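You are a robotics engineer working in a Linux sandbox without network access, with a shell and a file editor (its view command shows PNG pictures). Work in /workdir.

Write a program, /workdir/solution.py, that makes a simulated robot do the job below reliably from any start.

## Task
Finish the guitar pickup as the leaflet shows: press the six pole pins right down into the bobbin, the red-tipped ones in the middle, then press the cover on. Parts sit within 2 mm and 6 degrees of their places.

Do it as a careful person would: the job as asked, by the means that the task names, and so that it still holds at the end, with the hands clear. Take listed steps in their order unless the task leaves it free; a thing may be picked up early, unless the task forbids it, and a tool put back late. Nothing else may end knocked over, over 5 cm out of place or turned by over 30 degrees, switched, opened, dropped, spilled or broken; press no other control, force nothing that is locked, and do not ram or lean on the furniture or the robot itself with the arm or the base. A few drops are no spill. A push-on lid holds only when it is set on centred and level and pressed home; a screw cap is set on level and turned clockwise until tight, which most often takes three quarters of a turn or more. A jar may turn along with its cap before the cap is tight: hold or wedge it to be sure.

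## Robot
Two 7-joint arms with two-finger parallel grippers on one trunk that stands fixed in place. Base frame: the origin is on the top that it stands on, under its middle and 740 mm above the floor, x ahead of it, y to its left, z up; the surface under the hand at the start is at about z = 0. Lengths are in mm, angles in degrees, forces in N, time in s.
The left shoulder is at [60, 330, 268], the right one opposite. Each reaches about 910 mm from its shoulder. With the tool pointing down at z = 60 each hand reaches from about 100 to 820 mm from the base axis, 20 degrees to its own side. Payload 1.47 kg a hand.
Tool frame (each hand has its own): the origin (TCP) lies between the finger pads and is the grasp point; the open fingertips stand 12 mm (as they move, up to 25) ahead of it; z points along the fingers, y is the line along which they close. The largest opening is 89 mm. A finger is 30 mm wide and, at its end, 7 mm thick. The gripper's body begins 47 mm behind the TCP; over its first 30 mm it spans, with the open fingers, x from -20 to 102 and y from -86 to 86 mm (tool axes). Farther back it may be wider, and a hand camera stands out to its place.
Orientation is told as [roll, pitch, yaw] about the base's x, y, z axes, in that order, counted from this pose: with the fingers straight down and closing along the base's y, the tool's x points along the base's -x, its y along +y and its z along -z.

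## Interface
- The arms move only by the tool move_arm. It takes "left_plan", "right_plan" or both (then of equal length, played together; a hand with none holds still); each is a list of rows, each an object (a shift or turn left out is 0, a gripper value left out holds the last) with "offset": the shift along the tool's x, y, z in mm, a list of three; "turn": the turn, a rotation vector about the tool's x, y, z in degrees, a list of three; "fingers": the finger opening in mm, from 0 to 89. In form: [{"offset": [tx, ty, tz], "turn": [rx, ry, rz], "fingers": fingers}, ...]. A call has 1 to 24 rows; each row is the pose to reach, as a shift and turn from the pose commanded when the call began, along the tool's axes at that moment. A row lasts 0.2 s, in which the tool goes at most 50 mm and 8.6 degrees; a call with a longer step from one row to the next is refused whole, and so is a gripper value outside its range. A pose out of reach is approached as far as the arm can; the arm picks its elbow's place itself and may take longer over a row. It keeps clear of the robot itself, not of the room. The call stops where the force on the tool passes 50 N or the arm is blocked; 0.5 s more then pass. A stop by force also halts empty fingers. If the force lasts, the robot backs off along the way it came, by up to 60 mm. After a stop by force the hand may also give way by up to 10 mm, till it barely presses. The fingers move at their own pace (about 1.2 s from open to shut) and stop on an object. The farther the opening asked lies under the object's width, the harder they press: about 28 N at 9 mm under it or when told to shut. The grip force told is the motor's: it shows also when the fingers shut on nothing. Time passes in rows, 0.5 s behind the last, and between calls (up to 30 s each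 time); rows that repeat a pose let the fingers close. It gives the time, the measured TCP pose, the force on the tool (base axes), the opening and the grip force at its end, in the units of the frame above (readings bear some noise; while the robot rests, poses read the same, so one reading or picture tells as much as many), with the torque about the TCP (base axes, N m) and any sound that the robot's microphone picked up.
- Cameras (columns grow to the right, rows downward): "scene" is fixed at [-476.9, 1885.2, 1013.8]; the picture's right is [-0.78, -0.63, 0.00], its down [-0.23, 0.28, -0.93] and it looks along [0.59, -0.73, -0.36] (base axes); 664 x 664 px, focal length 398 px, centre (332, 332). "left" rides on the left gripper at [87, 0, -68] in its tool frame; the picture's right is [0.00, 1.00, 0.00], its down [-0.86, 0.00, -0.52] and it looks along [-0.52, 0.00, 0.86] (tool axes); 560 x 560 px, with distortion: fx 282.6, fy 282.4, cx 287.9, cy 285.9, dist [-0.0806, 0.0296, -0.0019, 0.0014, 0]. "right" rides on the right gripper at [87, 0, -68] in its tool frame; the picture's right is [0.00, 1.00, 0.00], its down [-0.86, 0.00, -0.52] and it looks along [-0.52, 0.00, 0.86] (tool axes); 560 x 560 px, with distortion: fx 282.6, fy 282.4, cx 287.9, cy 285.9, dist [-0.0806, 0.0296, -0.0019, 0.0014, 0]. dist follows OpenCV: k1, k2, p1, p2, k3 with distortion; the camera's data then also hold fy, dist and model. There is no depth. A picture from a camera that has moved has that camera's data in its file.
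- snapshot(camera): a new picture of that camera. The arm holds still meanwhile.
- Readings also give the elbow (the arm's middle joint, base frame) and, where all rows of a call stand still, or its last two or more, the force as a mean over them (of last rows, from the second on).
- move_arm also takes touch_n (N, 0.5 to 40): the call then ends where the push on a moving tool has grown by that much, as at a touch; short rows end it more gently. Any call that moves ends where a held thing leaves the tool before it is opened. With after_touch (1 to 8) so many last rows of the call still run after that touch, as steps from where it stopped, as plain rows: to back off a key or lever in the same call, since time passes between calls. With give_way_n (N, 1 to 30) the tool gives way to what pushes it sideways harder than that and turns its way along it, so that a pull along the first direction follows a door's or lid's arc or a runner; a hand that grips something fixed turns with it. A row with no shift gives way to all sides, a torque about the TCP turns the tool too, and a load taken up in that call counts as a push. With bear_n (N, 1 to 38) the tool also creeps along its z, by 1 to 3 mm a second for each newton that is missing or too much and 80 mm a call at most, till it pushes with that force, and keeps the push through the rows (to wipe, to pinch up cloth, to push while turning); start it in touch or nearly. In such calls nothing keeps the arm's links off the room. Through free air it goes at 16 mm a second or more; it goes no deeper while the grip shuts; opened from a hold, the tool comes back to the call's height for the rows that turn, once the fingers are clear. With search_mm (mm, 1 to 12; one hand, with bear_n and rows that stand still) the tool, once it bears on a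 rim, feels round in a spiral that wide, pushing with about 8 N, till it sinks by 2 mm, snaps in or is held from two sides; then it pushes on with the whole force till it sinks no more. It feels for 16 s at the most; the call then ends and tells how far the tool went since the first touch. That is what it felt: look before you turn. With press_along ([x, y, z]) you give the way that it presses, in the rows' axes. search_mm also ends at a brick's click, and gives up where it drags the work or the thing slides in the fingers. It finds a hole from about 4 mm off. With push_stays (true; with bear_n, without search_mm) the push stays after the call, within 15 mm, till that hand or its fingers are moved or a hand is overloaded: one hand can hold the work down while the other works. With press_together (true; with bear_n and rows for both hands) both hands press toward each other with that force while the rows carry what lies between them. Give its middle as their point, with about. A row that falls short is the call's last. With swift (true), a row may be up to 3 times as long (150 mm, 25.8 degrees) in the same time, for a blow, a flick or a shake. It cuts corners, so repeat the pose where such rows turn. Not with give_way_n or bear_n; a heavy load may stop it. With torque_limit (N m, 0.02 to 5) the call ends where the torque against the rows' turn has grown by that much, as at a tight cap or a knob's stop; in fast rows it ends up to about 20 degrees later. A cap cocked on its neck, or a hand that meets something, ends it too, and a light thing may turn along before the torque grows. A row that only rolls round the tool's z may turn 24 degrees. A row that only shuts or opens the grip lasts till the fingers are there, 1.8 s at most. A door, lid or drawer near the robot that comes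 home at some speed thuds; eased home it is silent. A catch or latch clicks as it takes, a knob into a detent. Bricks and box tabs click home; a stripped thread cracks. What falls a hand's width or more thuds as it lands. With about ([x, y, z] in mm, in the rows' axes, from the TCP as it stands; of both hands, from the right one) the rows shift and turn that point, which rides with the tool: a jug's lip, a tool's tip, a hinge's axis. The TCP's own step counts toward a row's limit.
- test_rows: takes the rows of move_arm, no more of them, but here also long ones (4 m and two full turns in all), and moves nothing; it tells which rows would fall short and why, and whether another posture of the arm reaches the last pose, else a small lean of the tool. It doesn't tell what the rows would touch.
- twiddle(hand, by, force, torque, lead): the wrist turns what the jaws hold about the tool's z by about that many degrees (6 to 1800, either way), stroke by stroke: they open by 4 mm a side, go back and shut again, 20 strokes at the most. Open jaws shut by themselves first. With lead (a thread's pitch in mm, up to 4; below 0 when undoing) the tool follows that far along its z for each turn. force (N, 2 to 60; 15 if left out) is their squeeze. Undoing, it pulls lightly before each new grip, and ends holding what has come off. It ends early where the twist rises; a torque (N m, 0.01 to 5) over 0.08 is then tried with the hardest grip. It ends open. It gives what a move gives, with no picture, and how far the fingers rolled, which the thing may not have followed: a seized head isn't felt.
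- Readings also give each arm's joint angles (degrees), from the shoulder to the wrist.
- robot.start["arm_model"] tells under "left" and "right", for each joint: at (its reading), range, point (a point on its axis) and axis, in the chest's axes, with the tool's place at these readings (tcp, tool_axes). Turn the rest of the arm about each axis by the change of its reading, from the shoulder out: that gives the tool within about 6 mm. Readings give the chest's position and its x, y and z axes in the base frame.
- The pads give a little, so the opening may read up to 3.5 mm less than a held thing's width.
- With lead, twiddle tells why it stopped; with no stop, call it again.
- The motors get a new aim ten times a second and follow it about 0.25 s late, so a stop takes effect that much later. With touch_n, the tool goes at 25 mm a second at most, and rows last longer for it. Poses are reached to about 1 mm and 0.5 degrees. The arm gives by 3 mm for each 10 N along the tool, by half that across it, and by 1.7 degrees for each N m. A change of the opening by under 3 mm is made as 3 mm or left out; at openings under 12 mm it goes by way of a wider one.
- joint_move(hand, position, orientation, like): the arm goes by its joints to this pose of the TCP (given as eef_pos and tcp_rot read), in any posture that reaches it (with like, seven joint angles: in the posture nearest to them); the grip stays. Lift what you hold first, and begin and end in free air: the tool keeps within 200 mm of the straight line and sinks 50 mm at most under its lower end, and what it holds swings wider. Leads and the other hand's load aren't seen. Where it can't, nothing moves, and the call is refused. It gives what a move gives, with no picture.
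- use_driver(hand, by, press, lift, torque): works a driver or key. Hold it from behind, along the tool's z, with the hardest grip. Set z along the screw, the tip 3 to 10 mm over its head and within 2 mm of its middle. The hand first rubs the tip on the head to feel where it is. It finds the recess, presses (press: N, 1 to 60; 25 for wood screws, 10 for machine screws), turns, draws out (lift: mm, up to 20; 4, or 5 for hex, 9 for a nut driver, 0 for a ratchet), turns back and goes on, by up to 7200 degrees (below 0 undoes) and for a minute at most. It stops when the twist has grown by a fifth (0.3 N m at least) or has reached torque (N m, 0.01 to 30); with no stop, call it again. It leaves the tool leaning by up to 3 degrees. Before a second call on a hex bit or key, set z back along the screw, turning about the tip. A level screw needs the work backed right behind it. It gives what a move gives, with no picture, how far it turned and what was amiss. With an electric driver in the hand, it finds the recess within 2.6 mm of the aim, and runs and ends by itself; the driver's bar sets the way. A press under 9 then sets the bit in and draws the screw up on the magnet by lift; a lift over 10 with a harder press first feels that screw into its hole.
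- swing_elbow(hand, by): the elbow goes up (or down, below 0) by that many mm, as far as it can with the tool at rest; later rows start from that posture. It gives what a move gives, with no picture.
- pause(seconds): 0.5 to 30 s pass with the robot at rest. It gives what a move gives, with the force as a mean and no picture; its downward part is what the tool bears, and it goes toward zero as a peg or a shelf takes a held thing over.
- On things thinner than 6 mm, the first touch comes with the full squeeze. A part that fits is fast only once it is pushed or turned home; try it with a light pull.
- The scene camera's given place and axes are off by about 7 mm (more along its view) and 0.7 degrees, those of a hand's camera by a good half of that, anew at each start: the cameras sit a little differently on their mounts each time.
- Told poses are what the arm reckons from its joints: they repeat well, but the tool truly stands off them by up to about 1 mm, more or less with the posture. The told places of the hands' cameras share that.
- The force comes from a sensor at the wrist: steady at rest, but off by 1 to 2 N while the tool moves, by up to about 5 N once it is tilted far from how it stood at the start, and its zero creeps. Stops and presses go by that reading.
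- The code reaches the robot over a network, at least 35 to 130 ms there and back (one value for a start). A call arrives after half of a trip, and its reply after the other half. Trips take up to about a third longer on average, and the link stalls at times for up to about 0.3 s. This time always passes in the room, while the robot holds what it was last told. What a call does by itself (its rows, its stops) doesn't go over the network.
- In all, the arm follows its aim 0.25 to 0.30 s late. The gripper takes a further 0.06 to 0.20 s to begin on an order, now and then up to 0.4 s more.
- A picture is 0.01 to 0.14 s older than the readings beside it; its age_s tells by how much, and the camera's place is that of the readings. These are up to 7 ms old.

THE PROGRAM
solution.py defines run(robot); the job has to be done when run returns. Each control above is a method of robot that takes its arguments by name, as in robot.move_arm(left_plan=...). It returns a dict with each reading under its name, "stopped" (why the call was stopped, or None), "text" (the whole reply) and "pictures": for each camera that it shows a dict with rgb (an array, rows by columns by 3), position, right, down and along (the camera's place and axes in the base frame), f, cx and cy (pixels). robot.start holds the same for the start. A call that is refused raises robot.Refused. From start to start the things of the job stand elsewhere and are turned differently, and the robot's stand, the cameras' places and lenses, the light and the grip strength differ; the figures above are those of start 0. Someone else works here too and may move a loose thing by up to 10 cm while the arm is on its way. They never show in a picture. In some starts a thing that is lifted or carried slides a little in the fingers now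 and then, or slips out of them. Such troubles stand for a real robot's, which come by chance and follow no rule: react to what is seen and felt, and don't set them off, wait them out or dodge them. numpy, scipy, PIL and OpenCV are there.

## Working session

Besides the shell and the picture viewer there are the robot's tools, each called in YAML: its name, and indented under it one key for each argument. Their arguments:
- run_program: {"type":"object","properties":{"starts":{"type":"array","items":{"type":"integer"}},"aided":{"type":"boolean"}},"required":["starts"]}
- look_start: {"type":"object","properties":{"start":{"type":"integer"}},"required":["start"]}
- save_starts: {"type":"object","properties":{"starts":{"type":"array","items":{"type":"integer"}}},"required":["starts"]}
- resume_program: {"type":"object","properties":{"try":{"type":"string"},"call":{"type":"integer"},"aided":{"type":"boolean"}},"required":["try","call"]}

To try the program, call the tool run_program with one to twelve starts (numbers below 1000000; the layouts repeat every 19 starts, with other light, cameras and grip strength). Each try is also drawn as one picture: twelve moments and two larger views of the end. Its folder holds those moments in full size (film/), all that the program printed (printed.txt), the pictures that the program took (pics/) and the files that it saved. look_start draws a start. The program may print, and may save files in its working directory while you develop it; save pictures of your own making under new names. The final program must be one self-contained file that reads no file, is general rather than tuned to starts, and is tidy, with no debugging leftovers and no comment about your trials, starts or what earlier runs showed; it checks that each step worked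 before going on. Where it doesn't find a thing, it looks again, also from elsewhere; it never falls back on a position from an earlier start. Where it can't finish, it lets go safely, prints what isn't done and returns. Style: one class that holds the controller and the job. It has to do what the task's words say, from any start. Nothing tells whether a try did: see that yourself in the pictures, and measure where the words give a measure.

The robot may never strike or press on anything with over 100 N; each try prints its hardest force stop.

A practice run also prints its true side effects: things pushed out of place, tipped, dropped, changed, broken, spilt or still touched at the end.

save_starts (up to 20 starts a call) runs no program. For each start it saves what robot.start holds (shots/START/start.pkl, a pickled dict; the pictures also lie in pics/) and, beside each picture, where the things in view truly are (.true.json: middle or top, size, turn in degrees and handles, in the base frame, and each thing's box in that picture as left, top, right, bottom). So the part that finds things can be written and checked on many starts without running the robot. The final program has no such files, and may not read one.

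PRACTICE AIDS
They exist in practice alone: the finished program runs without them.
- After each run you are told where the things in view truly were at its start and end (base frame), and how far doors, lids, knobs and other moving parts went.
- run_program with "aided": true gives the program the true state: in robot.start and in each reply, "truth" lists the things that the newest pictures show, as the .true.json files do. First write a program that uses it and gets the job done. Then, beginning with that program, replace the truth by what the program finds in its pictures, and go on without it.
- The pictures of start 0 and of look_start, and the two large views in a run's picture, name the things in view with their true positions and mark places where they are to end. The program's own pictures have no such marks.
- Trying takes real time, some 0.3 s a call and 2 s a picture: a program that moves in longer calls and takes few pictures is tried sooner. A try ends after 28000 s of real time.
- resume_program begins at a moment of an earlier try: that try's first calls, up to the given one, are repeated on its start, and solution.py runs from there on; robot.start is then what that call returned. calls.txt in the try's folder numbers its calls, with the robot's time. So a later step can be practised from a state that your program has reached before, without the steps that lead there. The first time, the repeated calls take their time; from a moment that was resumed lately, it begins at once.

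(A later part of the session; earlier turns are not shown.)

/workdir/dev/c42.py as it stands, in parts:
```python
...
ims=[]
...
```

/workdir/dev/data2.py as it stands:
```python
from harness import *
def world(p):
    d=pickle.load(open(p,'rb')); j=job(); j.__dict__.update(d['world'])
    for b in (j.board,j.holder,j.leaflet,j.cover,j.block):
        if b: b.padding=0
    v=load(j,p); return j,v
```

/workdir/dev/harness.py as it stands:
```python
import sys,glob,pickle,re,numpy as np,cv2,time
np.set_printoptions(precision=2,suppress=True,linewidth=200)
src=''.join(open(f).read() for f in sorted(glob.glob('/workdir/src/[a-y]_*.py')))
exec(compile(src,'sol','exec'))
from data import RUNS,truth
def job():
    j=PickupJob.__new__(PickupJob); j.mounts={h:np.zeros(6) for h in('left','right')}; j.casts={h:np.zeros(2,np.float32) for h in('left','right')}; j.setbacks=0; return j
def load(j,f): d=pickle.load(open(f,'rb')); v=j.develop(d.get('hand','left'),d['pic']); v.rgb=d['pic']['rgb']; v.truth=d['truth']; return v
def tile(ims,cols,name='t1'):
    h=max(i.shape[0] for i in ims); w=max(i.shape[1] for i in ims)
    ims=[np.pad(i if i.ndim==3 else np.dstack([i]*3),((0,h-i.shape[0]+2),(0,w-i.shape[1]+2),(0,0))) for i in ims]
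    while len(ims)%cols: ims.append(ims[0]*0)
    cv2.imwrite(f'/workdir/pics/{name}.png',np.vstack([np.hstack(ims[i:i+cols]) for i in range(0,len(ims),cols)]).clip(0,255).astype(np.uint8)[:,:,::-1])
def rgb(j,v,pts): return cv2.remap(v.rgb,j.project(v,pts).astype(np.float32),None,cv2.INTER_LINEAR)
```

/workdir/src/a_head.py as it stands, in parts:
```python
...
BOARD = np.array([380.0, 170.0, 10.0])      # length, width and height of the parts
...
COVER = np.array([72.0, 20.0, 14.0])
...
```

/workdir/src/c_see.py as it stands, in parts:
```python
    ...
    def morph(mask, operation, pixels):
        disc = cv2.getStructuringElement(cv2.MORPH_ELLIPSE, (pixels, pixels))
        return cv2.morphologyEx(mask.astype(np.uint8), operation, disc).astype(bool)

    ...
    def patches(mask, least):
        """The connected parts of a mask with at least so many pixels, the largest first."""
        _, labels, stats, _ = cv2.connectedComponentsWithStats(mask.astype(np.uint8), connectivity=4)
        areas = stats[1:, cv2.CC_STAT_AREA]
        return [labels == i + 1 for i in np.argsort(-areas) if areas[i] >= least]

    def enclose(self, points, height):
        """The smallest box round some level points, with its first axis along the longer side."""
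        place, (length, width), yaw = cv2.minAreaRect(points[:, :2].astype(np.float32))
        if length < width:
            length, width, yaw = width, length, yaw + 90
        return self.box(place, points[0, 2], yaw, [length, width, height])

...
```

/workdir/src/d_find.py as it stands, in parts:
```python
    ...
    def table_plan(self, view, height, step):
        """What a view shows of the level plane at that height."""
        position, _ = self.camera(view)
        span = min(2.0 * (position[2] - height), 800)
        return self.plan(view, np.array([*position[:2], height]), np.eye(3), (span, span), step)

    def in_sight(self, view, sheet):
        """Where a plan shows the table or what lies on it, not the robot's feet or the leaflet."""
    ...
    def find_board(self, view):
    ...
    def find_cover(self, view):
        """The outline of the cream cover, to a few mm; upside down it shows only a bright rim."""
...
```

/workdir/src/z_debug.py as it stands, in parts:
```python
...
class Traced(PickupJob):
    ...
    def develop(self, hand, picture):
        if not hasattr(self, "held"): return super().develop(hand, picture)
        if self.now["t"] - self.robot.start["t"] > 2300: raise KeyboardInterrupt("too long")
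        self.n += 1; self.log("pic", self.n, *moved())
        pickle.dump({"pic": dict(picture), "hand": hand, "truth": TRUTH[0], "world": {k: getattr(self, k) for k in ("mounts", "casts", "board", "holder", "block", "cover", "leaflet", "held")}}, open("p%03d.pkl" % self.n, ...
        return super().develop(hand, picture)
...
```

View /workdir/runs/044_start404/film.png

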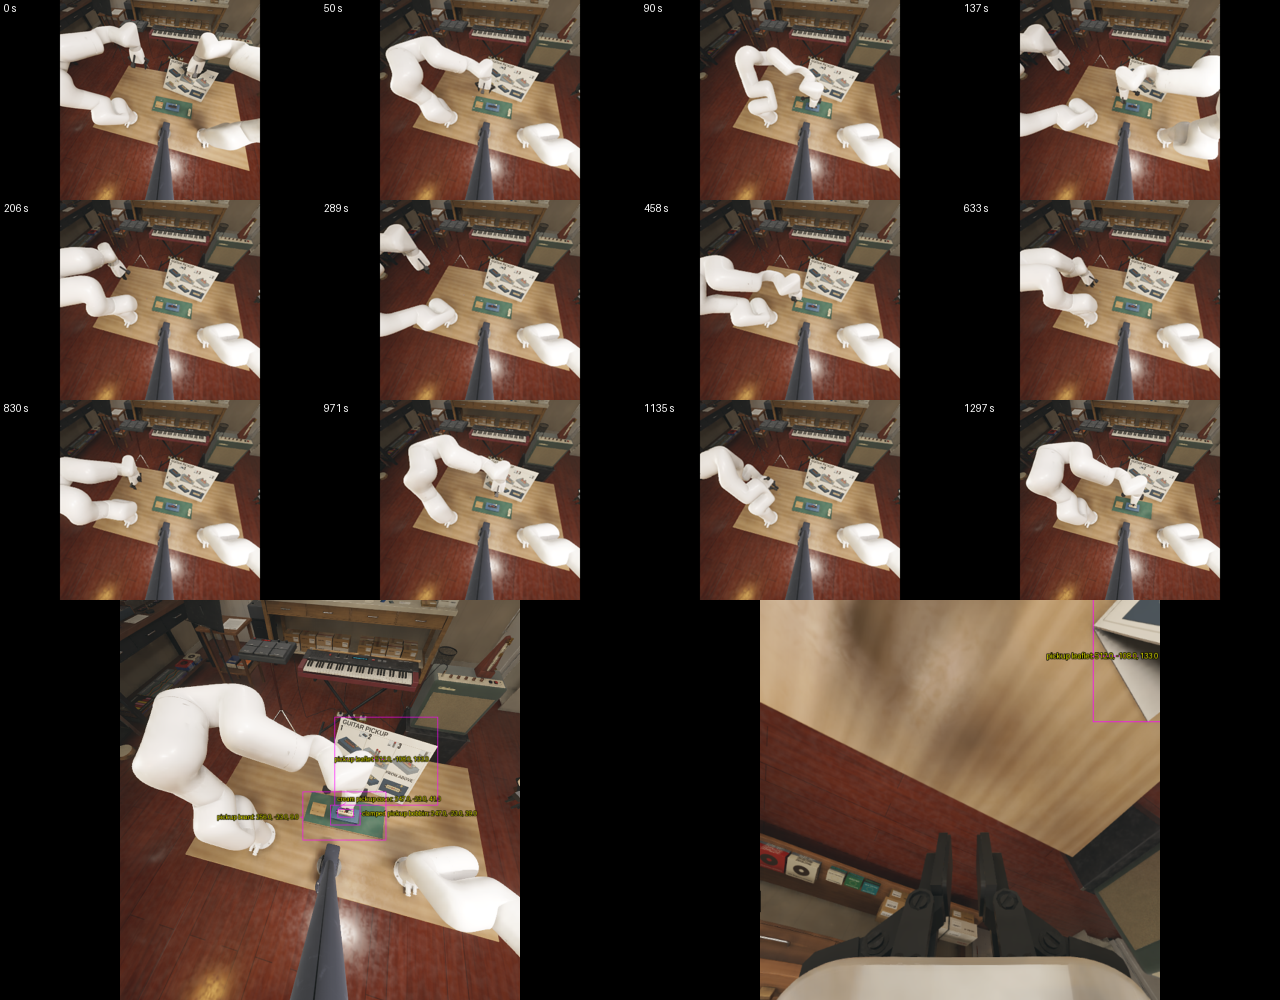

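run_program:
  starts: [412,413,414,415,416,417,418,431,432,433,435,436]

```text
start 412: the program ran to its end; ended at 1172 s after 626 calls; force stops 0; side effects: none; picture: runs/045_start412/film.png
truly, at the start (base frame, mm): clamped pickup bobbin middle [274.0, -226.0, 29.0], turned -87.0 degrees; plain pole pin middle [356.0, 6.0, 3.0], turned 50.0 degrees; cream pickup cover middle [312.0, -338.0, 17.0], turned -18.0 degrees; pickup leaflet middle [517.0, -42.0, 133.0], turned -102.0 degrees; pickup board middle [255.0, -160.0, 9.0], turned -90.0 degrees
truly, at the end (base frame, mm): clamped pickup bobbin middle [274.0, -226.0, 29.0], turned -87.0 degrees; plain pole pin middle [273.0, -200.0, 41.0], turned 93.0 degrees; plain pole pin middle [275.0, -242.0, 41.0], turned -109.0 degrees; red-tipped pole pin middle [274.0, -221.0, 42.0], turned -87.0 degrees; red-tipped pole pin middle [274.0, -231.0, 42.0], turned -111.0 degrees; plain pole pin middle [275.0, -252.0, 41.0], turned -167.0 degrees; plain pole pin middle [273.0, -211.0, 41.0], turned -87.0 degrees; cream pickup cover middle [274.0, -226.0, 41.0], turned -87.0 degrees; pickup board middle [255.0, -160.0, 9.0], turned -90.0 degrees; pickup leaflet middle [517.0, -42.0, 133.0], turned -102.0 degrees
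Looking again: the plain pin left the fingers.
Looking again: the plain pin left the fingers.

start 413: the program ran to its end; ended at 1273 s after 711 calls; force stops 0; side effects: none; picture: runs/045_start413/film.png
truly, at the start (base frame, mm): clamped pickup bobbin middle [225.0, -74.0, 29.0], turned 12.0 degrees; plain pole pin middle [229.0, 144.0, 22.0], turned -90.0 degrees; plain pole pin middle [229.0, 96.0, 22.0], turned -90.0 degrees; red-tipped pole pin middle [150.0, 125.0, 3.0], turned 139.0 degrees; red-tipped pole pin middle [311.0, 67.0, 13.0], turned -78.0 degrees; plain pole pin middle [259.0, 201.0, 3.0], turned 159.0 degrees; plain pole pin middle [261.0, 120.0, 22.0], turned -90.0 degrees; cream pickup cover middle [234.0, -174.0, 17.0], turned 116.0 degrees; pickup leaflet middle [521.0, 40.0, 133.0], turned -103.0 degrees; pickup board middle [255.0, -10.0, 9.0], turned -90.0 degrees
truly, at the end (base frame, mm): clamped pickup bobbin middle [225.0, -74.0, 29.0], turned 12.0 degrees; plain pole pin middle [210.0, -77.0, 41.0], turned -179.0 degrees; plain pole pin middle [240.0, -71.0, 41.0], turned 102.0 degrees; red-tipped pole pin middle [230.0, -73.0, 42.0], turned 136.0 degrees; red-tipped pole pin middle [220.0, -75.0, 42.0], turned 113.0 degrees; plain pole pin middle [251.0, -69.0, 41.0], turned -158.0 degrees; plain pole pin middle [200.0, -79.0, 41.0], turned 78.0 degrees; cream pickup cover middle [225.0, -74.0, 41.0], turned 12.0 degrees; pickup board middle [255.0, -10.0, 9.0], turned -90.0 degrees; pickup leaflet middle [521.0, 40.0, 133.0], turned -103.0 degrees
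Looking again: the fingers didn't get the red pin.
Looking again: the red pin left the fingers.
Looking again: the plain pin left the fingers.
Looking again: the plain pin left the fingers.

start 414: the program ran to its end; ended at 651 s after 349 calls; force stops 0; side effects: none; picture: runs/045_start414/film.png
truly, at the start (base frame, mm): clamped pickup bobbin middle [245.0, -10.0, 29.0], turned -90.0 degrees; plain pole pin middle [229.0, 144.0, 22.0], turned -90.0 degrees; plain pole pin middle [229.0, 96.0, 22.0], turned -90.0 degrees; red-tipped pole pin middle [229.0, 120.0, 23.0], turned -90.0 degrees; red-tipped pole pin middle [261.0, 96.0, 23.0], turned -90.0 degrees; plain pole pin middle [281.0, 158.0, 13.0], turned 4.0 degrees; plain pole pin middle [261.0, 120.0, 22.0], turned -90.0 degrees; cream pickup cover middle [271.0, -169.0, 17.0], turned -175.0 degrees; pickup leaflet middle [502.0, -74.0, 133.0], turned -86.0 degrees; pickup board middle [255.0, -10.0, 9.0], turned -90.0 degrees
truly, at the end (base frame, mm): clamped pickup bobbin middle [245.0, -10.0, 29.0], turned -90.0 degrees; plain pole pin middle [245.0, 5.0, 41.0], turned 178.0 degrees; plain pole pin middle [245.0, 16.0, 41.0], turned -89.0 degrees; red-tipped pole pin middle [245.0, -16.0, 42.0], turned 0.0 degrees; red-tipped pole pin middle [245.0, -5.0, 42.0], turned -91.0 degrees; plain pole pin middle [245.0, -36.0, 41.0], turned -85.0 degrees; plain pole pin middle [245.0, -26.0, 41.0], turned -89.0 degrees; cream pickup cover middle [245.0, -10.0, 41.0], turned -90.0 degrees; pickup board middle [255.0, -10.0, 9.0], turned -90.0 degrees; pickup leaflet middle [502.0, -74.0, 133.0], turned -86.0 degrees

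start 415: the program ran to its end; ended at 943 s after 509 calls; force stops 0; side effects: none; picture: runs/045_start415/film.png
truly, at the start (base frame, mm): clamped pickup bobbin middle [245.0, -60.0, 29.0], turned -90.0 degrees; plain pole pin middle [229.0, 94.0, 22.0], turned -90.0 degrees; plain pole pin middle [206.0, 27.0, 13.0], turned -30.0 degrees; red-tipped pole pin middle [229.0, 70.0, 23.0], turned -90.0 degrees; red-tipped pole pin middle [256.0, 22.0, 13.0], turned -144.0 degrees; plain pole pin middle [250.0, 139.0, 3.0], turned 94.0 degrees; plain pole pin middle [261.0, 70.0, 22.0], turned -90.0 degrees; cream pickup cover middle [314.0, -207.0, 17.0], turned 70.0 degrees; pickup leaflet middle [508.0, -65.0, 133.0], turned -101.0 degrees; pickup board middle [255.0, -60.0, 9.0], turned -90.0 degrees
truly, at the end (base frame, mm): clamped pickup bobbin middle [244.0, -80.0, 29.0], turned -90.0 degrees; plain pole pin middle [244.0, -64.0, 41.0], turned -69.0 degrees; plain pole pin middle [244.0, -106.0, 41.0], turned -129.0 degrees; red-tipped pole pin middle [244.0, -75.0, 42.0], turned -113.0 degrees; red-tipped pole pin middle [244.0, -85.0, 42.0], turned -79.0 degrees; plain pole pin middle [244.0, -54.0, 41.0], turned 56.0 degrees; plain pole pin middle [244.0, -96.0, 41.0], turned -58.0 degrees; cream pickup cover middle [244.0, -80.0, 41.0], turned 90.0 degrees; pickup board middle [255.0, -60.0, 9.0], turned -90.0 degrees; pickup leaflet middle [508.0, -65.0, 133.0], turned -101.0 degrees

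start 416: the program ran to its end; ended at 1011 s after 523 calls; force stops 0; side effects: none; picture: runs/045_start416/film.png
truly, at the start (base frame, mm): clamped pickup bobbin middle [253.0, -16.0, 29.0], turned -86.0 degrees; plain pole pin middle [234.0, 182.0, 3.0], turned -137.0 degrees; plain pole pin middle [230.0, 89.0, 22.0], turned -86.0 degrees; red-tipped pole pin middle [227.0, 155.0, 13.0], turned -123.0 degrees; red-tipped pole pin middle [315.0, 25.0, 13.0], turned 171.0 degrees; plain pole pin middle [310.0, 171.0, 13.0], turned -160.0 degrees; plain pole pin middle [260.0, 115.0, 22.0], turned -86.0 degrees; cream pickup cover middle [201.0, -128.0, 17.0], turned -6.0 degrees; pickup leaflet middle [547.0, 47.0, 133.0], turned -89.0 degrees; pickup board middle [263.0, -15.0, 9.0], turned -86.0 degrees
truly, at the end (base frame, mm): clamped pickup bobbin middle [253.0, -16.0, 29.0], turned -86.0 degrees; plain pole pin middle [251.0, 10.0, 41.0], turned 97.0 degrees; plain pole pin middle [254.0, -32.0, 41.0], turned -87.0 degrees; red-tipped pole pin middle [253.0, -22.0, 42.0], turned -81.0 degrees; red-tipped pole pin middle [252.0, -11.0, 42.0], turned 70.0 degrees; plain pole pin middle [254.0, -42.0, 41.0], turned -142.0 degrees; plain pole pin middle [252.0, -1.0, 41.0], turned 94.0 degrees; cream pickup cover middle [253.0, -16.0, 41.0], turned -86.0 degrees; pickup board middle [263.0, -16.0, 9.0], turned -86.0 degrees; pickup leaflet middle [547.0, 47.0, 133.0], turned -89.0 degrees

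start 417: the program ran to its end; ended at 929 s after 617 calls; force stops 0; side effects: none; picture: runs/045_start417/film.png
truly, at the start (base frame, mm): clamped pickup bobbin middle [256.0, -210.0, 29.0], turned -110.0 degrees; plain pole pin middle [229.0, -53.0, 22.0], turned -91.0 degrees; plain pole pin middle [228.0, -101.0, 22.0], turned -91.0 degrees; red-tipped pole pin middle [229.0, -77.0, 23.0], turned -91.0 degrees; red-tipped pole pin middle [338.0, -134.0, 13.0], turned -110.0 degrees; plain pole pin middle [272.0, -11.0, 3.0], turned 69.0 degrees; plain pole pin middle [301.0, -80.0, 13.0], turned 121.0 degrees; cream pickup cover middle [249.0, -407.0, 14.0], turned -146.0 degrees; pickup leaflet middle [520.0, -311.0, 133.0], turned -96.0 degrees; pickup board middle [253.0, -207.0, 9.0], turned -91.0 degrees
truly, at the end (base frame, mm): clamped pickup bobbin middle [257.0, -210.0, 29.0], turned -110.0 degrees; plain pole pin middle [251.0, -225.0, 41.0], turned -110.0 degrees; plain pole pin middle [262.0, -196.0, 41.0], turned -109.0 degrees; red-tipped pole pin middle [255.0, -215.0, 42.0], turned -110.0 degrees; red-tipped pole pin middle [258.0, -205.0, 42.0], turned -128.0 degrees; plain pole pin middle [248.0, -235.0, 41.0], turned 142.0 degrees; plain pole pin middle [266.0, -186.0, 41.0], turned -129.0 degrees; cream pickup cover middle [257.0, -210.0, 41.0], turned -110.0 degrees; pickup board middle [254.0, -207.0, 9.0], turned -91.0 degrees; pickup leaflet middle [520.0, -311.0, 133.0], turned -96.0 degrees

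start 418: the program ran to its end; ended at 736 s after 417 calls; force stops 0; side effects: none; picture: runs/045_start418/film.png
truly, at the start (base frame, mm): clamped pickup bobbin middle [297.0, -76.0, 29.0], turned -138.0 degrees; plain pole pin middle [217.0, 157.0, 22.0], turned -85.0 degrees; plain pole pin middle [221.0, 109.0, 22.0], turned -85.0 degrees; red-tipped pole pin middle [219.0, 133.0, 23.0], turned -85.0 degrees; red-tipped pole pin middle [253.0, 112.0, 23.0], turned -85.0 degrees; plain pole pin middle [317.0, 160.0, 13.0], turned 6.0 degrees; plain pole pin middle [251.0, 136.0, 22.0], turned -85.0 degrees; cream pickup cover middle [306.0, -202.0, 10.0], turned -1.0 degrees; pickup leaflet middle [510.0, -57.0, 133.0], turned -94.0 degrees; pickup board middle [257.0, 6.0, 9.0], turned -85.0 degrees
truly, at the end (base frame, mm): clamped pickup bobbin middle [297.0, -76.0, 29.0], turned -138.0 degrees; plain pole pin middle [285.0, -87.0, 41.0], turned -153.0 degrees; plain pole pin middle [278.0, -94.0, 41.0], turned -138.0 degrees; red-tipped pole pin middle [301.0, -73.0, 42.0], turned -138.0 degrees; red-tipped pole pin middle [293.0, -80.0, 42.0], turned -139.0 degrees; plain pole pin middle [316.0, -59.0, 41.0], turned -133.0 degrees; plain pole pin middle [308.0, -66.0, 41.0], turned -138.0 degrees; cream pickup cover middle [297.0, -76.0, 41.0], turned -138.0 degrees; pickup board middle [257.0, 6.0, 9.0], turned -85.0 degrees; pickup leaflet middle [510.0, -57.0, 133.0], turned -94.0 degrees; guitar body board middle [232.0, -10.0, -162.0], turned -90.0 degrees; ukulele board middle [228.0, -10.0, -261.0], turned -90.0 degrees
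truly, parts that move: brown carton left bottom flap turns from 90 (shut) to 0 (open) degrees: -1.1 at the start, -1.1 to -1.1 on the way, -1.1 at the end

start 431: the program ran to its end; ended at 857 s after 511 calls; force stops 0; side effects: none; picture: runs/045_start431/film.png
truly, at the start (base frame, mm): clamped pickup bobbin middle [274.0, -226.0, 29.0], turned -87.0 degrees; red-tipped pole pin middle [271.0, -107.0, 13.0], turned -42.0 degrees; plain pole pin middle [356.0, 6.0, 3.0], turned 50.0 degrees; cream pickup cover middle [312.0, -338.0, 17.0], turned -18.0 degrees; pickup leaflet middle [517.0, -42.0, 133.0], turned -102.0 degrees; pickup board middle [255.0, -160.0, 9.0], turned -90.0 degrees
truly, at the end (base frame, mm): clamped pickup bobbin middle [274.0, -226.0, 29.0], turned -87.0 degrees; plain pole pin middle [275.0, -252.0, 41.0], turned -82.0 degrees; plain pole pin middle [275.0, -242.0, 41.0], turned -88.0 degrees; red-tipped pole pin middle [274.0, -221.0, 42.0], turned -88.0 degrees; red-tipped pole pin middle [274.0, -231.0, 42.0], turned -106.0 degrees; plain pole pin middle [273.0, -200.0, 41.0], turned 14.0 degrees; plain pole pin middle [273.0, -211.0, 41.0], turned -86.0 degrees; cream pickup cover middle [274.0, -226.0, 41.0], turned -88.0 degrees; pickup board middle [255.0, -160.0, 9.0], turned -90.0 degrees; pickup leaflet middle [517.0, -42.0, 133.0], turned -102.0 degrees
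Looking again: the fingers didn't get the red pin.

start 432: the program ran to its end; ended at 800 s after 462 calls; force stops 0; side effects: none; picture: runs/045_start432/film.png
truly, at the start (base frame, mm): clamped pickup bobbin middle [225.0, -74.0, 29.0], turned 12.0 degrees; plain pole pin middle [229.0, 144.0, 22.0], turned -90.0 degrees; plain pole pin middle [229.0, 96.0, 22.0], turned -90.0 degrees; red-tipped pole pin middle [311.0, 67.0, 13.0], turned -78.0 degrees; plain pole pin middle [259.0, 201.0, 3.0], turned 159.0 degrees; plain pole pin middle [261.0, 120.0, 22.0], turned -90.0 degrees; cream pickup cover middle [234.0, -174.0, 17.0], turned 116.0 degrees; pickup leaflet middle [521.0, 40.0, 133.0], turned -103.0 degrees; pickup board middle [255.0, -10.0, 9.0], turned -90.0 degrees
truly, at the end (base frame, mm): clamped pickup bobbin middle [225.0, -74.0, 29.0], turned 12.0 degrees; plain pole pin middle [210.0, -77.0, 41.0], turned -168.0 degrees; plain pole pin middle [200.0, -79.0, 41.0], turned -167.0 degrees; red-tipped pole pin middle [230.0, -73.0, 42.0], turned 140.0 degrees; red-tipped pole pin middle [220.0, -75.0, 42.0], turned 163.0 degrees; plain pole pin middle [251.0, -69.0, 41.0], turned 23.0 degrees; plain pole pin middle [240.0, -71.0, 41.0], turned -169.0 degrees; cream pickup cover middle [225.0, -74.0, 41.0], turned 12.0 degrees; pickup board middle [255.0, -10.0, 9.0], turned -90.0 degrees; pickup leaflet middle [521.0, 40.0, 133.0], turned -103.0 degrees

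start 433: the program ran to its end; ended at 713 s after 384 calls; force stops 0; side effects: none; picture: runs/045_start433/film.png
truly, at the start (base frame, mm): clamped pickup bobbin middle [245.0, -10.0, 29.0], turned -90.0 degrees; plain pole pin middle [229.0, 144.0, 22.0], turned -90.0 degrees; plain pole pin middle [229.0, 96.0, 22.0], turned -90.0 degrees; red-tipped pole pin middle [229.0, 120.0, 23.0], turned -90.0 degrees; red-tipped pole pin middle [261.0, 96.0, 23.0], turned -90.0 degrees; plain pole pin middle [281.0, 158.0, 13.0], turned 4.0 degrees; plain pole pin middle [261.0, 120.0, 22.0], turned -90.0 degrees; cream pickup cover middle [271.0, -169.0, 17.0], turned -175.0 degrees; pickup leaflet middle [502.0, -74.0, 133.0], turned -86.0 degrees; pickup board middle [255.0, -10.0, 9.0], turned -90.0 degrees
truly, at the end (base frame, mm): clamped pickup bobbin middle [245.0, -10.0, 29.0], turned -90.0 degrees; plain pole pin middle [245.0, -26.0, 41.0], turned -104.0 degrees; plain pole pin middle [245.0, -36.0, 41.0], turned -91.0 degrees; red-tipped pole pin middle [245.0, -5.0, 42.0], turned -179.0 degrees; red-tipped pole pin middle [245.0, -15.0, 42.0], turned -87.0 degrees; plain pole pin middle [245.0, 16.0, 41.0], turned 80.0 degrees; plain pole pin middle [245.0, 5.0, 41.0], turned 90.0 degrees; cream pickup cover middle [245.0, -10.0, 41.0], turned -90.0 degrees; pickup board middle [255.0, -10.0, 9.0], turned -90.0 degrees; pickup leaflet middle [502.0, -74.0, 133.0], turned -86.0 degrees

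start 435: the program ran to its end; ended at 1051 s after 542 calls; force stops 0; side effects: none; picture: runs/045_start435/film.png
truly, at the start (base frame, mm): clamped pickup bobbin middle [253.0, -16.0, 29.0], turned -86.0 degrees; plain pole pin middle [234.0, 182.0, 3.0], turned -137.0 degrees; plain pole pin middle [230.0, 89.0, 22.0], turned -86.0 degrees; red-tipped pole pin middle [227.0, 155.0, 13.0], turned -123.0 degrees; red-tipped pole pin middle [315.0, 25.0, 13.0], turned 171.0 degrees; plain pole pin middle [310.0, 171.0, 13.0], turned -160.0 degrees; plain pole pin middle [260.0, 115.0, 22.0], turned -86.0 degrees; cream pickup cover middle [201.0, -128.0, 17.0], turned -6.0 degrees; pickup leaflet middle [547.0, 47.0, 133.0], turned -89.0 degrees; pickup board middle [263.0, -15.0, 9.0], turned -86.0 degrees
truly, at the end (base frame, mm): clamped pickup bobbin middle [253.0, -16.0, 29.0], turned -86.0 degrees; plain pole pin middle [251.0, 10.0, 41.0], turned 97.0 degrees; plain pole pin middle [254.0, -32.0, 41.0], turned -86.0 degrees; red-tipped pole pin middle [253.0, -21.0, 42.0], turned -175.0 degrees; red-tipped pole pin middle [253.0, -11.0, 42.0], turned -105.0 degrees; plain pole pin middle [255.0, -42.0, 41.0], turned 140.0 degrees; plain pole pin middle [252.0, -1.0, 41.0], turned 94.0 degrees; cream pickup cover middle [253.0, -16.0, 41.0], turned 94.0 degrees; pickup board middle [263.0, -16.0, 9.0], turned -86.0 degrees; pickup leaflet middle [547.0, 47.0, 133.0], turned -89.0 degrees
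Looking again: the red pin left the fingers.

start 436: the program ran to its end; ended at 1783 s after 905 calls; force stops 0; side effects: none; picture: runs/045_start436/film.png
truly, at the start (base frame, mm): clamped pickup bobbin middle [256.0, -210.0, 29.0], turned -110.0 degrees; plain pole pin middle [229.0, -53.0, 22.0], turned -91.0 degrees; plain pole pin middle [228.0, -101.0, 22.0], turned -91.0 degrees; red-tipped pole pin middle [229.0, -77.0, 23.0], turned -91.0 degrees; red-tipped pole pin middle [338.0, -134.0, 13.0], turned -110.0 degrees; plain pole pin middle [272.0, -11.0, 3.0], turned 69.0 degrees; plain pole pin middle [301.0, -80.0, 13.0], turned 121.0 degrees; cream pickup cover middle [249.0, -407.0, 14.0], turned -146.0 degrees; pickup leaflet middle [520.0, -311.0, 133.0], turned -96.0 degrees; pickup board middle [253.0, -207.0, 9.0], turned -91.0 degrees
truly, at the end (base frame, mm): clamped pickup bobbin middle [256.0, -210.0, 29.0], turned -110.0 degrees; plain pole pin middle [251.0, -225.0, 41.0], turned -110.0 degrees; plain pole pin middle [262.0, -196.0, 41.0], turned -111.0 degrees; red-tipped pole pin middle [255.0, -215.0, 42.0], turned -110.0 degrees; red-tipped pole pin middle [258.0, -205.0, 42.0], turned -130.0 degrees; plain pole pin middle [248.0, -235.0, 41.0], turned -14.0 degrees; plain pole pin middle [265.0, -186.0, 41.0], turned -129.0 degrees; cream pickup cover middle [250.0, -407.0, 14.0], turned -147.0 degrees; pickup board middle [253.0, -207.0, 9.0], turned -91.0 degrees; pickup leaflet middle [520.0, -311.0, 133.0], turned -96.0 degrees
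Looking again: there is no room to take the plain pin.
Looking again: the cover is not to be seen.
Looking again: the cover is not to be seen.
Looking again: the cover is not to be seen.
Looking again: the cover is not to be seen.
Looking again: the cover is not to be seen.
Looking again: the cover is not to be seen.
Looking again: the cover is not to be seen.
Looking again: the cover is not to be seen.
Looking again: the cover is not to be seen.
Looking again: the cover is not to be seen.
Looking again: the cover is not to be seen.
Looking again: the cover is not to be seen.
Not done: 0 pins and the cover are not pressed home.
```

```bash
cd /workdir; ls runs/045_start436/pics | grep png | awk 'NR<4 || (NR>58 && NR<100)' | tr '\n' ' '; ls runs/045_start436/pics | grep -c png; cat runs/045_start436/pics/$(ls runs/045_start436/pics | grep json | tail -1); tail -30 runs/045_start436/calls.txt | cut -c1-200
```

```text
000_left.png 000_right.png 000_scene.png 597_left.png 612_left.png 621_left.png 623_left.png 625_left.png 630_right.png 634_left.png 636_left.png 638_left.png 640_left.png 642_left.png 644_left.png 646_left.png 648_left.png 650_left.png 653_left.png 655_left.png 657_left.png 659_left.png 661_left.png 663_left.png 665_left.png 669_right.png 673_left.png 675_left.png 678_left.png 680_left.png 682_left.png 684_left.png 686_left.png 688_left.png 692_right.png 696_left.png 698_left.png 700_left.png 703_left.png 705_left.png 707_left.png 709_left.png 711_left.png 715_right.png 179
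{"position": [169.2, -52.2, 384.4], "right": [-0.0029, 1.0, 0.0006], "down": [0.9195, 0.0024, 0.3931], "along": [0.3931, 0.0017, -0.9195], "f": 282.6, "cx": 287.9, "cy": 285.9, "fy": 282.4, "dist": [-0.0806, 0.0296, -0.0019, 0.0014, 0], "model": "radial", "age_s": 0.046}846 1709.1 s joint_move
847 1709.1 s snapshot
848 1712.4 s joint_move
849 1714.2 s joint_move
850 1720.5 s joint_move
851 1720.5 s snapshot
852 1721.8 s move_arm
853 1728.1 s joint_move
854 1730.1 s joint_move
855 1730.2 s snapshot
856 1734.5 s joint_move
857 1740.8 s joint_move
858 1740.9 s snapshot
859 1742.1 s move_arm
860 1748.5 s joint_move
861 1751.1 s joint_move
862 1754.0 s joint_move
863 1754.0 s snapshot
864 1758.5 s joint_move
865 1760.4 s joint_move
866 1766.7 s joint_move
867 1766.8 s snapshot
868 1768.0 s move_arm
869 1774.3 s joint_move
870 1776.7 s joint_move
871 1776.8 s snapshot
872 1780.0 s joint_move
873 1780.1 s snapshot
874 1783.3 s joint_move
875 1783.4 s snapshot
```

```bash
cd /workdir/dev; export OMP_NUM_THREADS=1 OPENBLAS_NUM_THREADS=1; cat >> data2.py <<'E'
import json
def shot(j,run,name):
    base='/workdir/runs/%s/pics/%s'%(run,name); d=json.load(open(base+'.json')); d['rgb']=cv2.imread(base+'.png')[:,:,::-1].copy()
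    v=j.develop(name.split('_')[1],d); v.rgb=d['rgb']; return v
E
cat > c55.py <<'E'
from data2 import *
j=job(); ims=[]
names=sorted(os.path.basename(f)[:-4] for f in glob.glob('/workdir/runs/045_start436/pics/*.png')) if (os:=__import__('os')) else 0
sel=[n for n in names if 620<int(n[:3])<690]
print(sel)
for n in ['625_left','630_right','634_left','636_left','638_left','640_left','663_left','665_left','669_right']:
    v=shot(j,'045_start436',n); print(n,v.position); ims.append(v.rgb[:340])
tile(ims,3)
E
python c55.py
```

```text
['621_left', '623_left', '625_left', '630_right', '634_left', '636_left', '638_left', '640_left', '642_left', '644_left', '646_left', '648_left', '650_left', '653_left', '655_left', '657_left', '659_left', '661_left', '663_left', '665_left', '669_right', '673_left', '675_left', '678_left', '680_left', '682_left', '684_left', '686_left', '688_left']
625_left [ 238.8 -252.7  383.6]
630_right [ 244.8 -411.9  200.6]
634_left [259.6  96.2 384.4]
636_left [329.9 -93.7 383.8]
638_left [169.4 -53.2 384.1]
640_left [238.5 -82.7 383.1]
663_left [239.3 -83.9 383.8]
665_left [ 239.7 -252.9  384.1]
669_right [ 244.7 -412.7  200. ]
```

View /workdir/pics/t1.png

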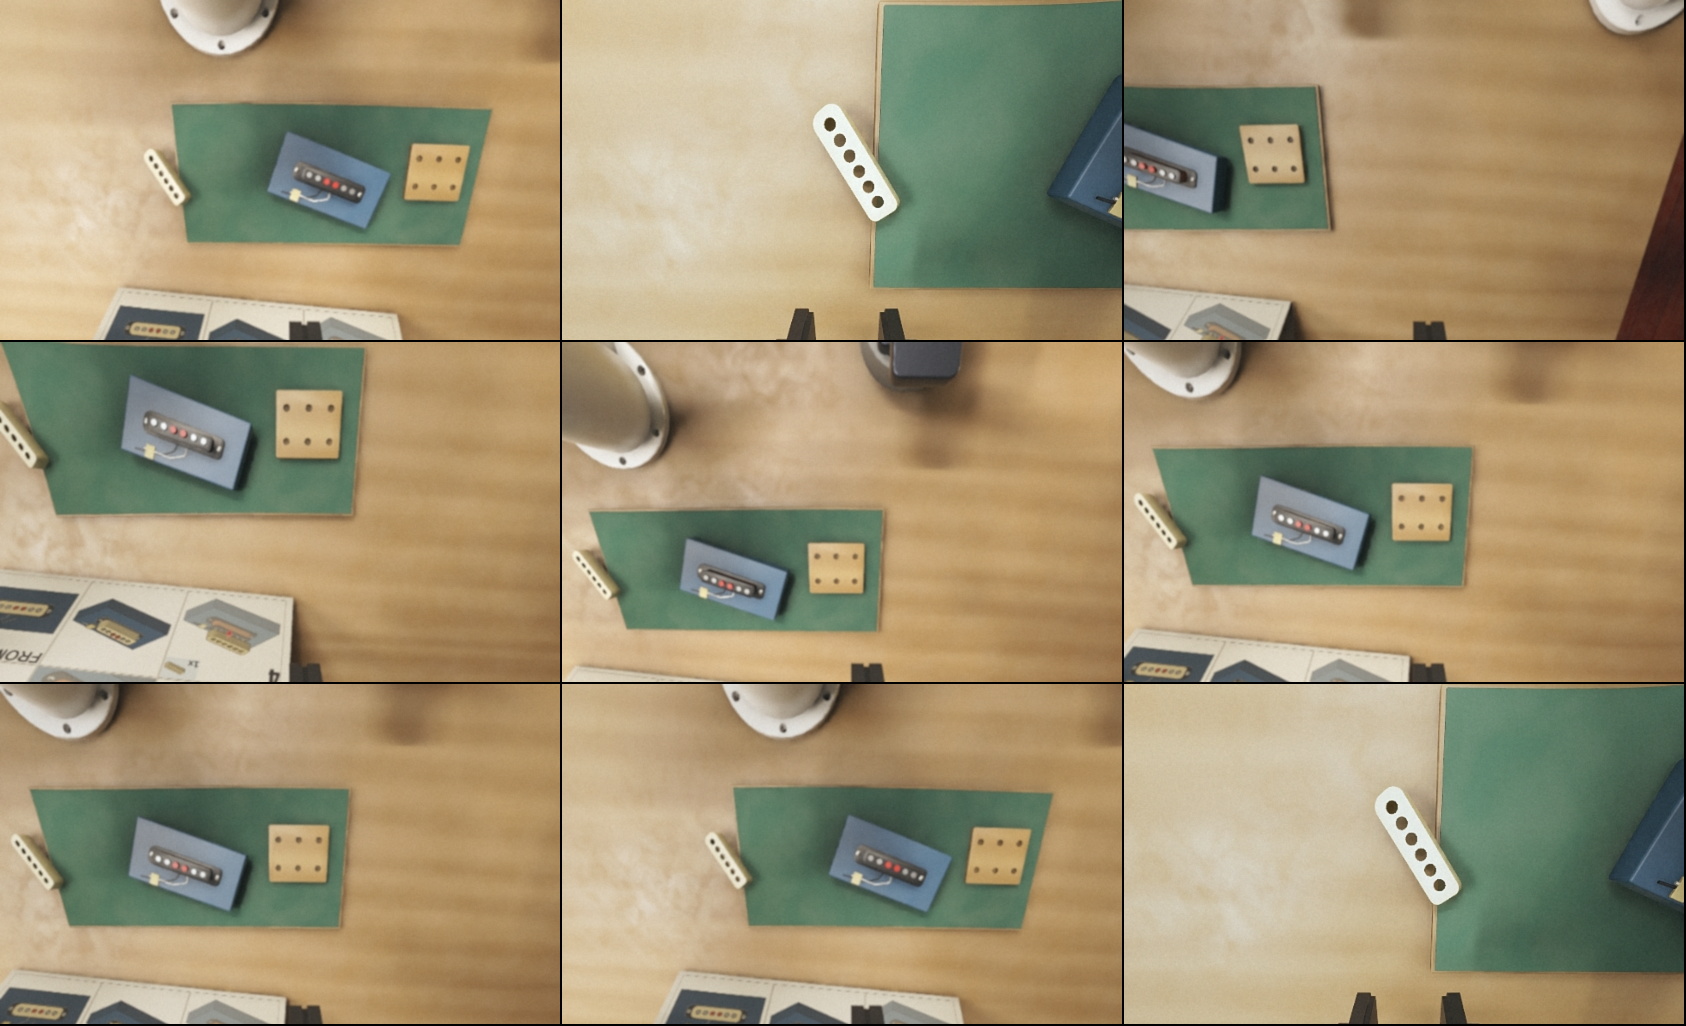

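```bash
cd /workdir/dev; export OMP_NUM_THREADS=1 OPENBLAS_NUM_THREADS=1; cat > c56.py <<'E'
from data2 import *
import os
j=job(); j.leaflet=None; j.board=None
names=sorted(os.path.basename(f)[:-4] for f in glob.glob('/workdir/runs/045_start436/pics/*.png'))
print([n for n in names if 'right' in n])
for _ in range(3): j.board=j.find_board(shot(j,'045_start436','640_left')) or j.board
print(j.casts)
def dbg(self,view):
    sheet = self.table_plan(view, BOARD[2] + COVER[2] / 2, 1.0)
    off_colour = cv2.GaussianBlur(np.hypot(sheet.red - 0.04, 0.4 * (sheet.blue + 0.2)), (0, 0), 1)
    cream = cv2.GaussianBlur(sheet.light, (0, 0), 0.7) - 4 * np.minimum(off_colour, 0.25)
    seen = self.in_sight(view, sheet)
    for level in np.arange(cream.max(), np.median(cream[sheet.seen]), -0.06):
        bright = binary_fill_holes(seen & (off_colour < 0.2) & (cream > level))
        for part in self.patches(self.morph(bright, cv2.MORPH_OPEN, 7), 700):
            box = self.enclose(sheet.points[part], COVER[2])
            rim, around = (part ^ self.morph(part, way, 5) for way in (cv2.MORPH_ERODE, cv2.MORPH_DILATE))
            print('  %.2f'%level,box.top,box.size[:2],'fill %.2f'%(part.sum()/box.size[:2].prod()),'con %.2f'%(cream[rim].mean() - cream[around].mean()),'off %.2f'%np.median(off_colour[rim]),'rb',np.median(sheet.red[rim]).round(2),np.median(sheet.blue[rim]).round(2))
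    return np.clip((cream-cream.max())*200+255,0,255)
v=shot(j,'045_start436','630_right'); ims=[dbg(j,v)]
print(v.rgb[150:156,268:280].reshape(-1,3).max(0), j.find_cover(v))
for _ in range(4): j.find_board(v); print(j.casts)
ims.append(dbg(j,v)); print(j.find_cover(v))
v=shot(j,'045_start436','625_left'); ims.append(dbg(j,v))
tile(ims,3)
E
python c56.py
```

```text
['000_right', '301_right', '303_right', '305_right', '307_right', '355_right', '380_right', '382_right', '630_right', '669_right', '692_right', '715_right', '734_right', '741_right', '750_right', '769_right', '776_right', '786_right', '804_right', '812_right', '821_right', '840_right', '847_right', '856_right', '875_right', '882_right', '891_right', '910_right', '917_right', '926_right', '945_right', '952_right', '961_right']
{'left': array([-0.  , -0.01], dtype=float32), 'right': array([0., 0.], dtype=float32)}
  5.20 [ 265.38 -521.78   17.  ] [137.84 119.54] fill 0.57 con 0.02 off 0.02 rb 0.06 -0.17
  5.20 [ 202.13 -482.03   17.  ] [146.82  41.  ] fill 0.44 con 0.02 off 0.02 rb 0.06 -0.18
  5.14 [ 246.3 -497.9   17. ] [196. 163.] fill 0.66 con 0.03 off 0.03 rb 0.07 -0.2
  5.08 [ 246.24 -497.86   17.  ] [220.4  161.25] fill 0.71 con 0.07 off 0.04 rb 0.07 -0.22
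  5.02 [ 253.3 -489.4   17. ] [213. 177.] fill 0.74 con 0.09 off 0.05 rb 0.08 -0.23
  4.96 [ 253.3 -489.4   17. ] [213. 177.] fill 0.78 con 0.09 off 0.06 rb 0.08 -0.23
  4.90 [ 253.3 -489.4   17. ] [213. 177.] fill 0.81 con 0.10 off 0.06 rb 0.09 -0.24
[246 248 241] None
{'left': array([-0.  , -0.01], dtype=float32), 'right': array([-0.01,  0.01], dtype=float32)}
{'left': array([-0.  , -0.01], dtype=float32), 'right': array([-0.02,  0.01], dtype=float32)}
{'left': array([-0.  , -0.01], dtype=float32), 'right': array([-0.02,  0.01], dtype=float32)}
{'left': array([-0.  , -0.01], dtype=float32), 'right': array([-0.02,  0.01], dtype=float32)}
  5.20 [ 262.31 -520.14   17.  ] [73.96 51.57] fill 0.56 con 0.02 off 0.03 rb 0.06 -0.14
  5.14 [ 260.17 -522.6    17.  ] [164.33  89.09] fill 0.56 con 0.03 off 0.04 rb 0.08 -0.18
  5.14 [ 201.72 -471.8    17.  ] [65.42 38.8 ] fill 0.56 con 0.02 off 0.04 rb 0.08 -0.18
  5.14 [ 242.53 -408.75   17.  ] [71.28 19.41] fill 0.97 con 0.26 off 0.07 rb 0.0 -0.04
  5.08 [ 245.8 -498.4   17. ] [195. 162.] fill 0.61 con 0.03 off 0.05 rb 0.09 -0.21
  5.08 [ 242.33 -409.2    17.  ] [72.69 20.78] fill 0.94 con 0.31 off 0.06 rb 0.01 -0.06
  5.02 [ 247.09 -497.85   17.  ] [220.55 157.9 ] fill 0.70 con 0.10 off 0.06 rb 0.09 -0.23
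  4.96 [ 253.3 -489.4   17. ] [213. 177.] fill 0.72 con 0.10 off 0.06 rb 0.1 -0.24
  4.90 [ 253.3 -488.9   17. ] [214. 177.] fill 0.77 con 0.11 off 0.07 rb 0.1 -0.25
  4.84 [ 253.3 -488.9   17. ] [214. 177.] fill 0.80 con 0.12 off 0.07 rb 0.1 -0.25
namespace(top=array([ 242.33, -409.2 ,   17.  ]), yaw=33.42481994628906, axes=array([[ 0.83, -0.55,  0.  ],
       [ 0.55,  0.83,  0.  ],
       [ 0.  ,  0.  ,  1.  ]]), size=array([72.69, 20.78, 14.  ]), padding=0.0)
  5.26 [ 249.15 -407.44   17.  ] [68.51 17.11] fill 0.94 con 0.16 off 0.03 rb 0.04 -0.12
  5.20 [ 421.2  -441.26   17.  ] [124.39  18.35] fill 0.79 con 0.03 off 0.03 rb 0.05 -0.12
  5.20 [ 249.23 -407.58   17.  ] [69.53 18.5 ] fill 0.94 con 0.22 off 0.03 rb 0.04 -0.14
  5.20 [ 311.35 -530.11   17.  ] [52.35 34.05] fill 0.55 con 0.03 off 0.04 rb 0.07 -0.15
  5.14 [ 287.3 -542.2   17. ] [155. 123.] fill 0.55 con 0.03 off 0.05 rb 0.09 -0.19
  5.14 [ 416.95 -445.85   17.  ] [158.12  35.8 ] fill 0.61 con 0.10 off 0.03 rb 0.05 -0.13
  5.14 [ 424.3 -295.7   17. ] [138.  19.] fill 0.69 con 0.08 off 0.04 rb 0.05 -0.12
  5.14 [ 249.29 -407.83   17.  ] [70.4  19.72] fill 0.93 con 0.25 off 0.03 rb 0.05 -0.15
  5.08 [ 290.3 -539.7   17. ] [205. 160.] fill 0.63 con 0.03 off 0.06 rb 0.09 -0.21
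  5.08 [ 415.93 -374.36   17.  ] [305.01  36.86] fill 0.53 con 0.15 off 0.04 rb 0.05 -0.13
  5.08 [ 249.44 -408.08   17.  ] [71.4  20.96] fill 0.92 con 0.25 off 0.03 rb 0.06 -0.17
  5.02 [ 289.3 -501.7   17. ] [236. 215.] fill 0.64 con 0.07 off 0.06 rb 0.1 -0.22
  5.02 [ 415.44 -372.86   17.  ] [312.01  37.88] fill 0.53 con 0.18 off 0.04 rb 0.05 -0.13
  5.02 [ 416.75 -587.69   17.  ] [64.19 27.24] fill 0.64 con 0.02 off 0.07 rb 0.11 -0.26
  4.96 [ 303.48 -419.09   17.  ] [404.03 262.96] fill 0.45 con 0.13 off 0.05 rb 0.09 -0.21
  4.96 [ 153.8  -548.89   17.  ] [56.93 31.62] fill 0.68 con 0.02 off 0.07 rb 0.11 -0.26
  4.90 [ 284.17 -418.86   17.  ] [405.05 301.75] fill 0.44 con 0.14 off 0.06 rb 0.1 -0.22
  4.84 [ 258.3  -418.14   17.  ] [407.05 353.49] fill 0.41 con 0.13 off 0.08 rb 0.11 -0.24
  4.78 [ 257.89 -416.63   17.  ] [410.05 354.31] fill 0.44 con 0.14 off 0.08 rb 0.11 -0.25
  4.72 [ 257.14 -416.13   17.  ] [411.05 355.8 ] fill 0.47 con 0.14 off 0.08 rb 0.11 -0.26
  4.66 [ 257.13 -413.6    17.  ] [416.05 355.81] fill 0.48 con 0.14 off 0.08 rb 0.11 -0.26
  4.66 [ 356.48 -218.34   17.  ] [89.32 27.74] fill 0.70 con 0.04 off 0.13 rb 0.15 -0.35
  4.60 [ 257.13 -412.59   17.  ] [418.05 355.82] fill 0.50 con 0.15 off 0.08 rb 0.11 -0.26
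  4.60 [ 357.1  -225.81   17.  ] [116.34  33.72] fill 0.71 con 0.05 off 0.14 rb 0.16 -0.37
  4.60 [ 396.61 -255.66   17.  ] [47.75 22.45] fill 0.66 con 0.03 off 0.14 rb 0.16 -0.37
  4.54 [ 257.12 -411.58   17.  ] [420.05 355.82] fill 0.51 con 0.14 off 0.08 rb 0.12 -0.27
  4.54 [ 377.3 -233.2   17. ] [161.  75.] fill 0.62 con 0.04 off 0.15 rb 0.17 -0.39
  4.48 [ 256.83 -383.96   17.  ] [475.28 355.83] fill 0.53 con 0.12 off 0.11 rb 0.15 -0.32
  4.42 [ 256.78 -378.48   17.  ] [486.24 355.83] fill 0.56 con 0.16 off 0.08 rb 0.11 -0.28
  4.42 [233.66 -70.16  17.  ] [72.45 48.01] fill 0.93 con 0.31 off 0.13 rb 0.15 -0.4
  4.42 [  88.8 -111.7   17. ] [102.  20.] fill 0.79 con 0.02 off 0.16 rb 0.18 -0.4
  4.36 [ 256.74 -371.94   17.  ] [499.23 355.86] fill 0.55 con 0.17 off 0.08 rb 0.11 -0.28
  4.36 [235.48 -70.17  17.  ] [72.63 52.36] fill 0.91 con 0.37 off 0.13 rb 0.15 -0.4
  4.36 [ 123.03 -132.64   17.  ] [130.07  28.53] fill 0.71 con 0.04 off 0.17 rb 0.18 -0.41
  4.36 [  89.8 -111.7   17. ] [112.  22.] fill 0.89 con 0.03 off 0.16 rb 0.18 -0.41
  4.36 [224.72   1.08  17.  ] [40.77 28.23] fill 0.79 con 0.05 off 0.17 rb 0.18 -0.43
```

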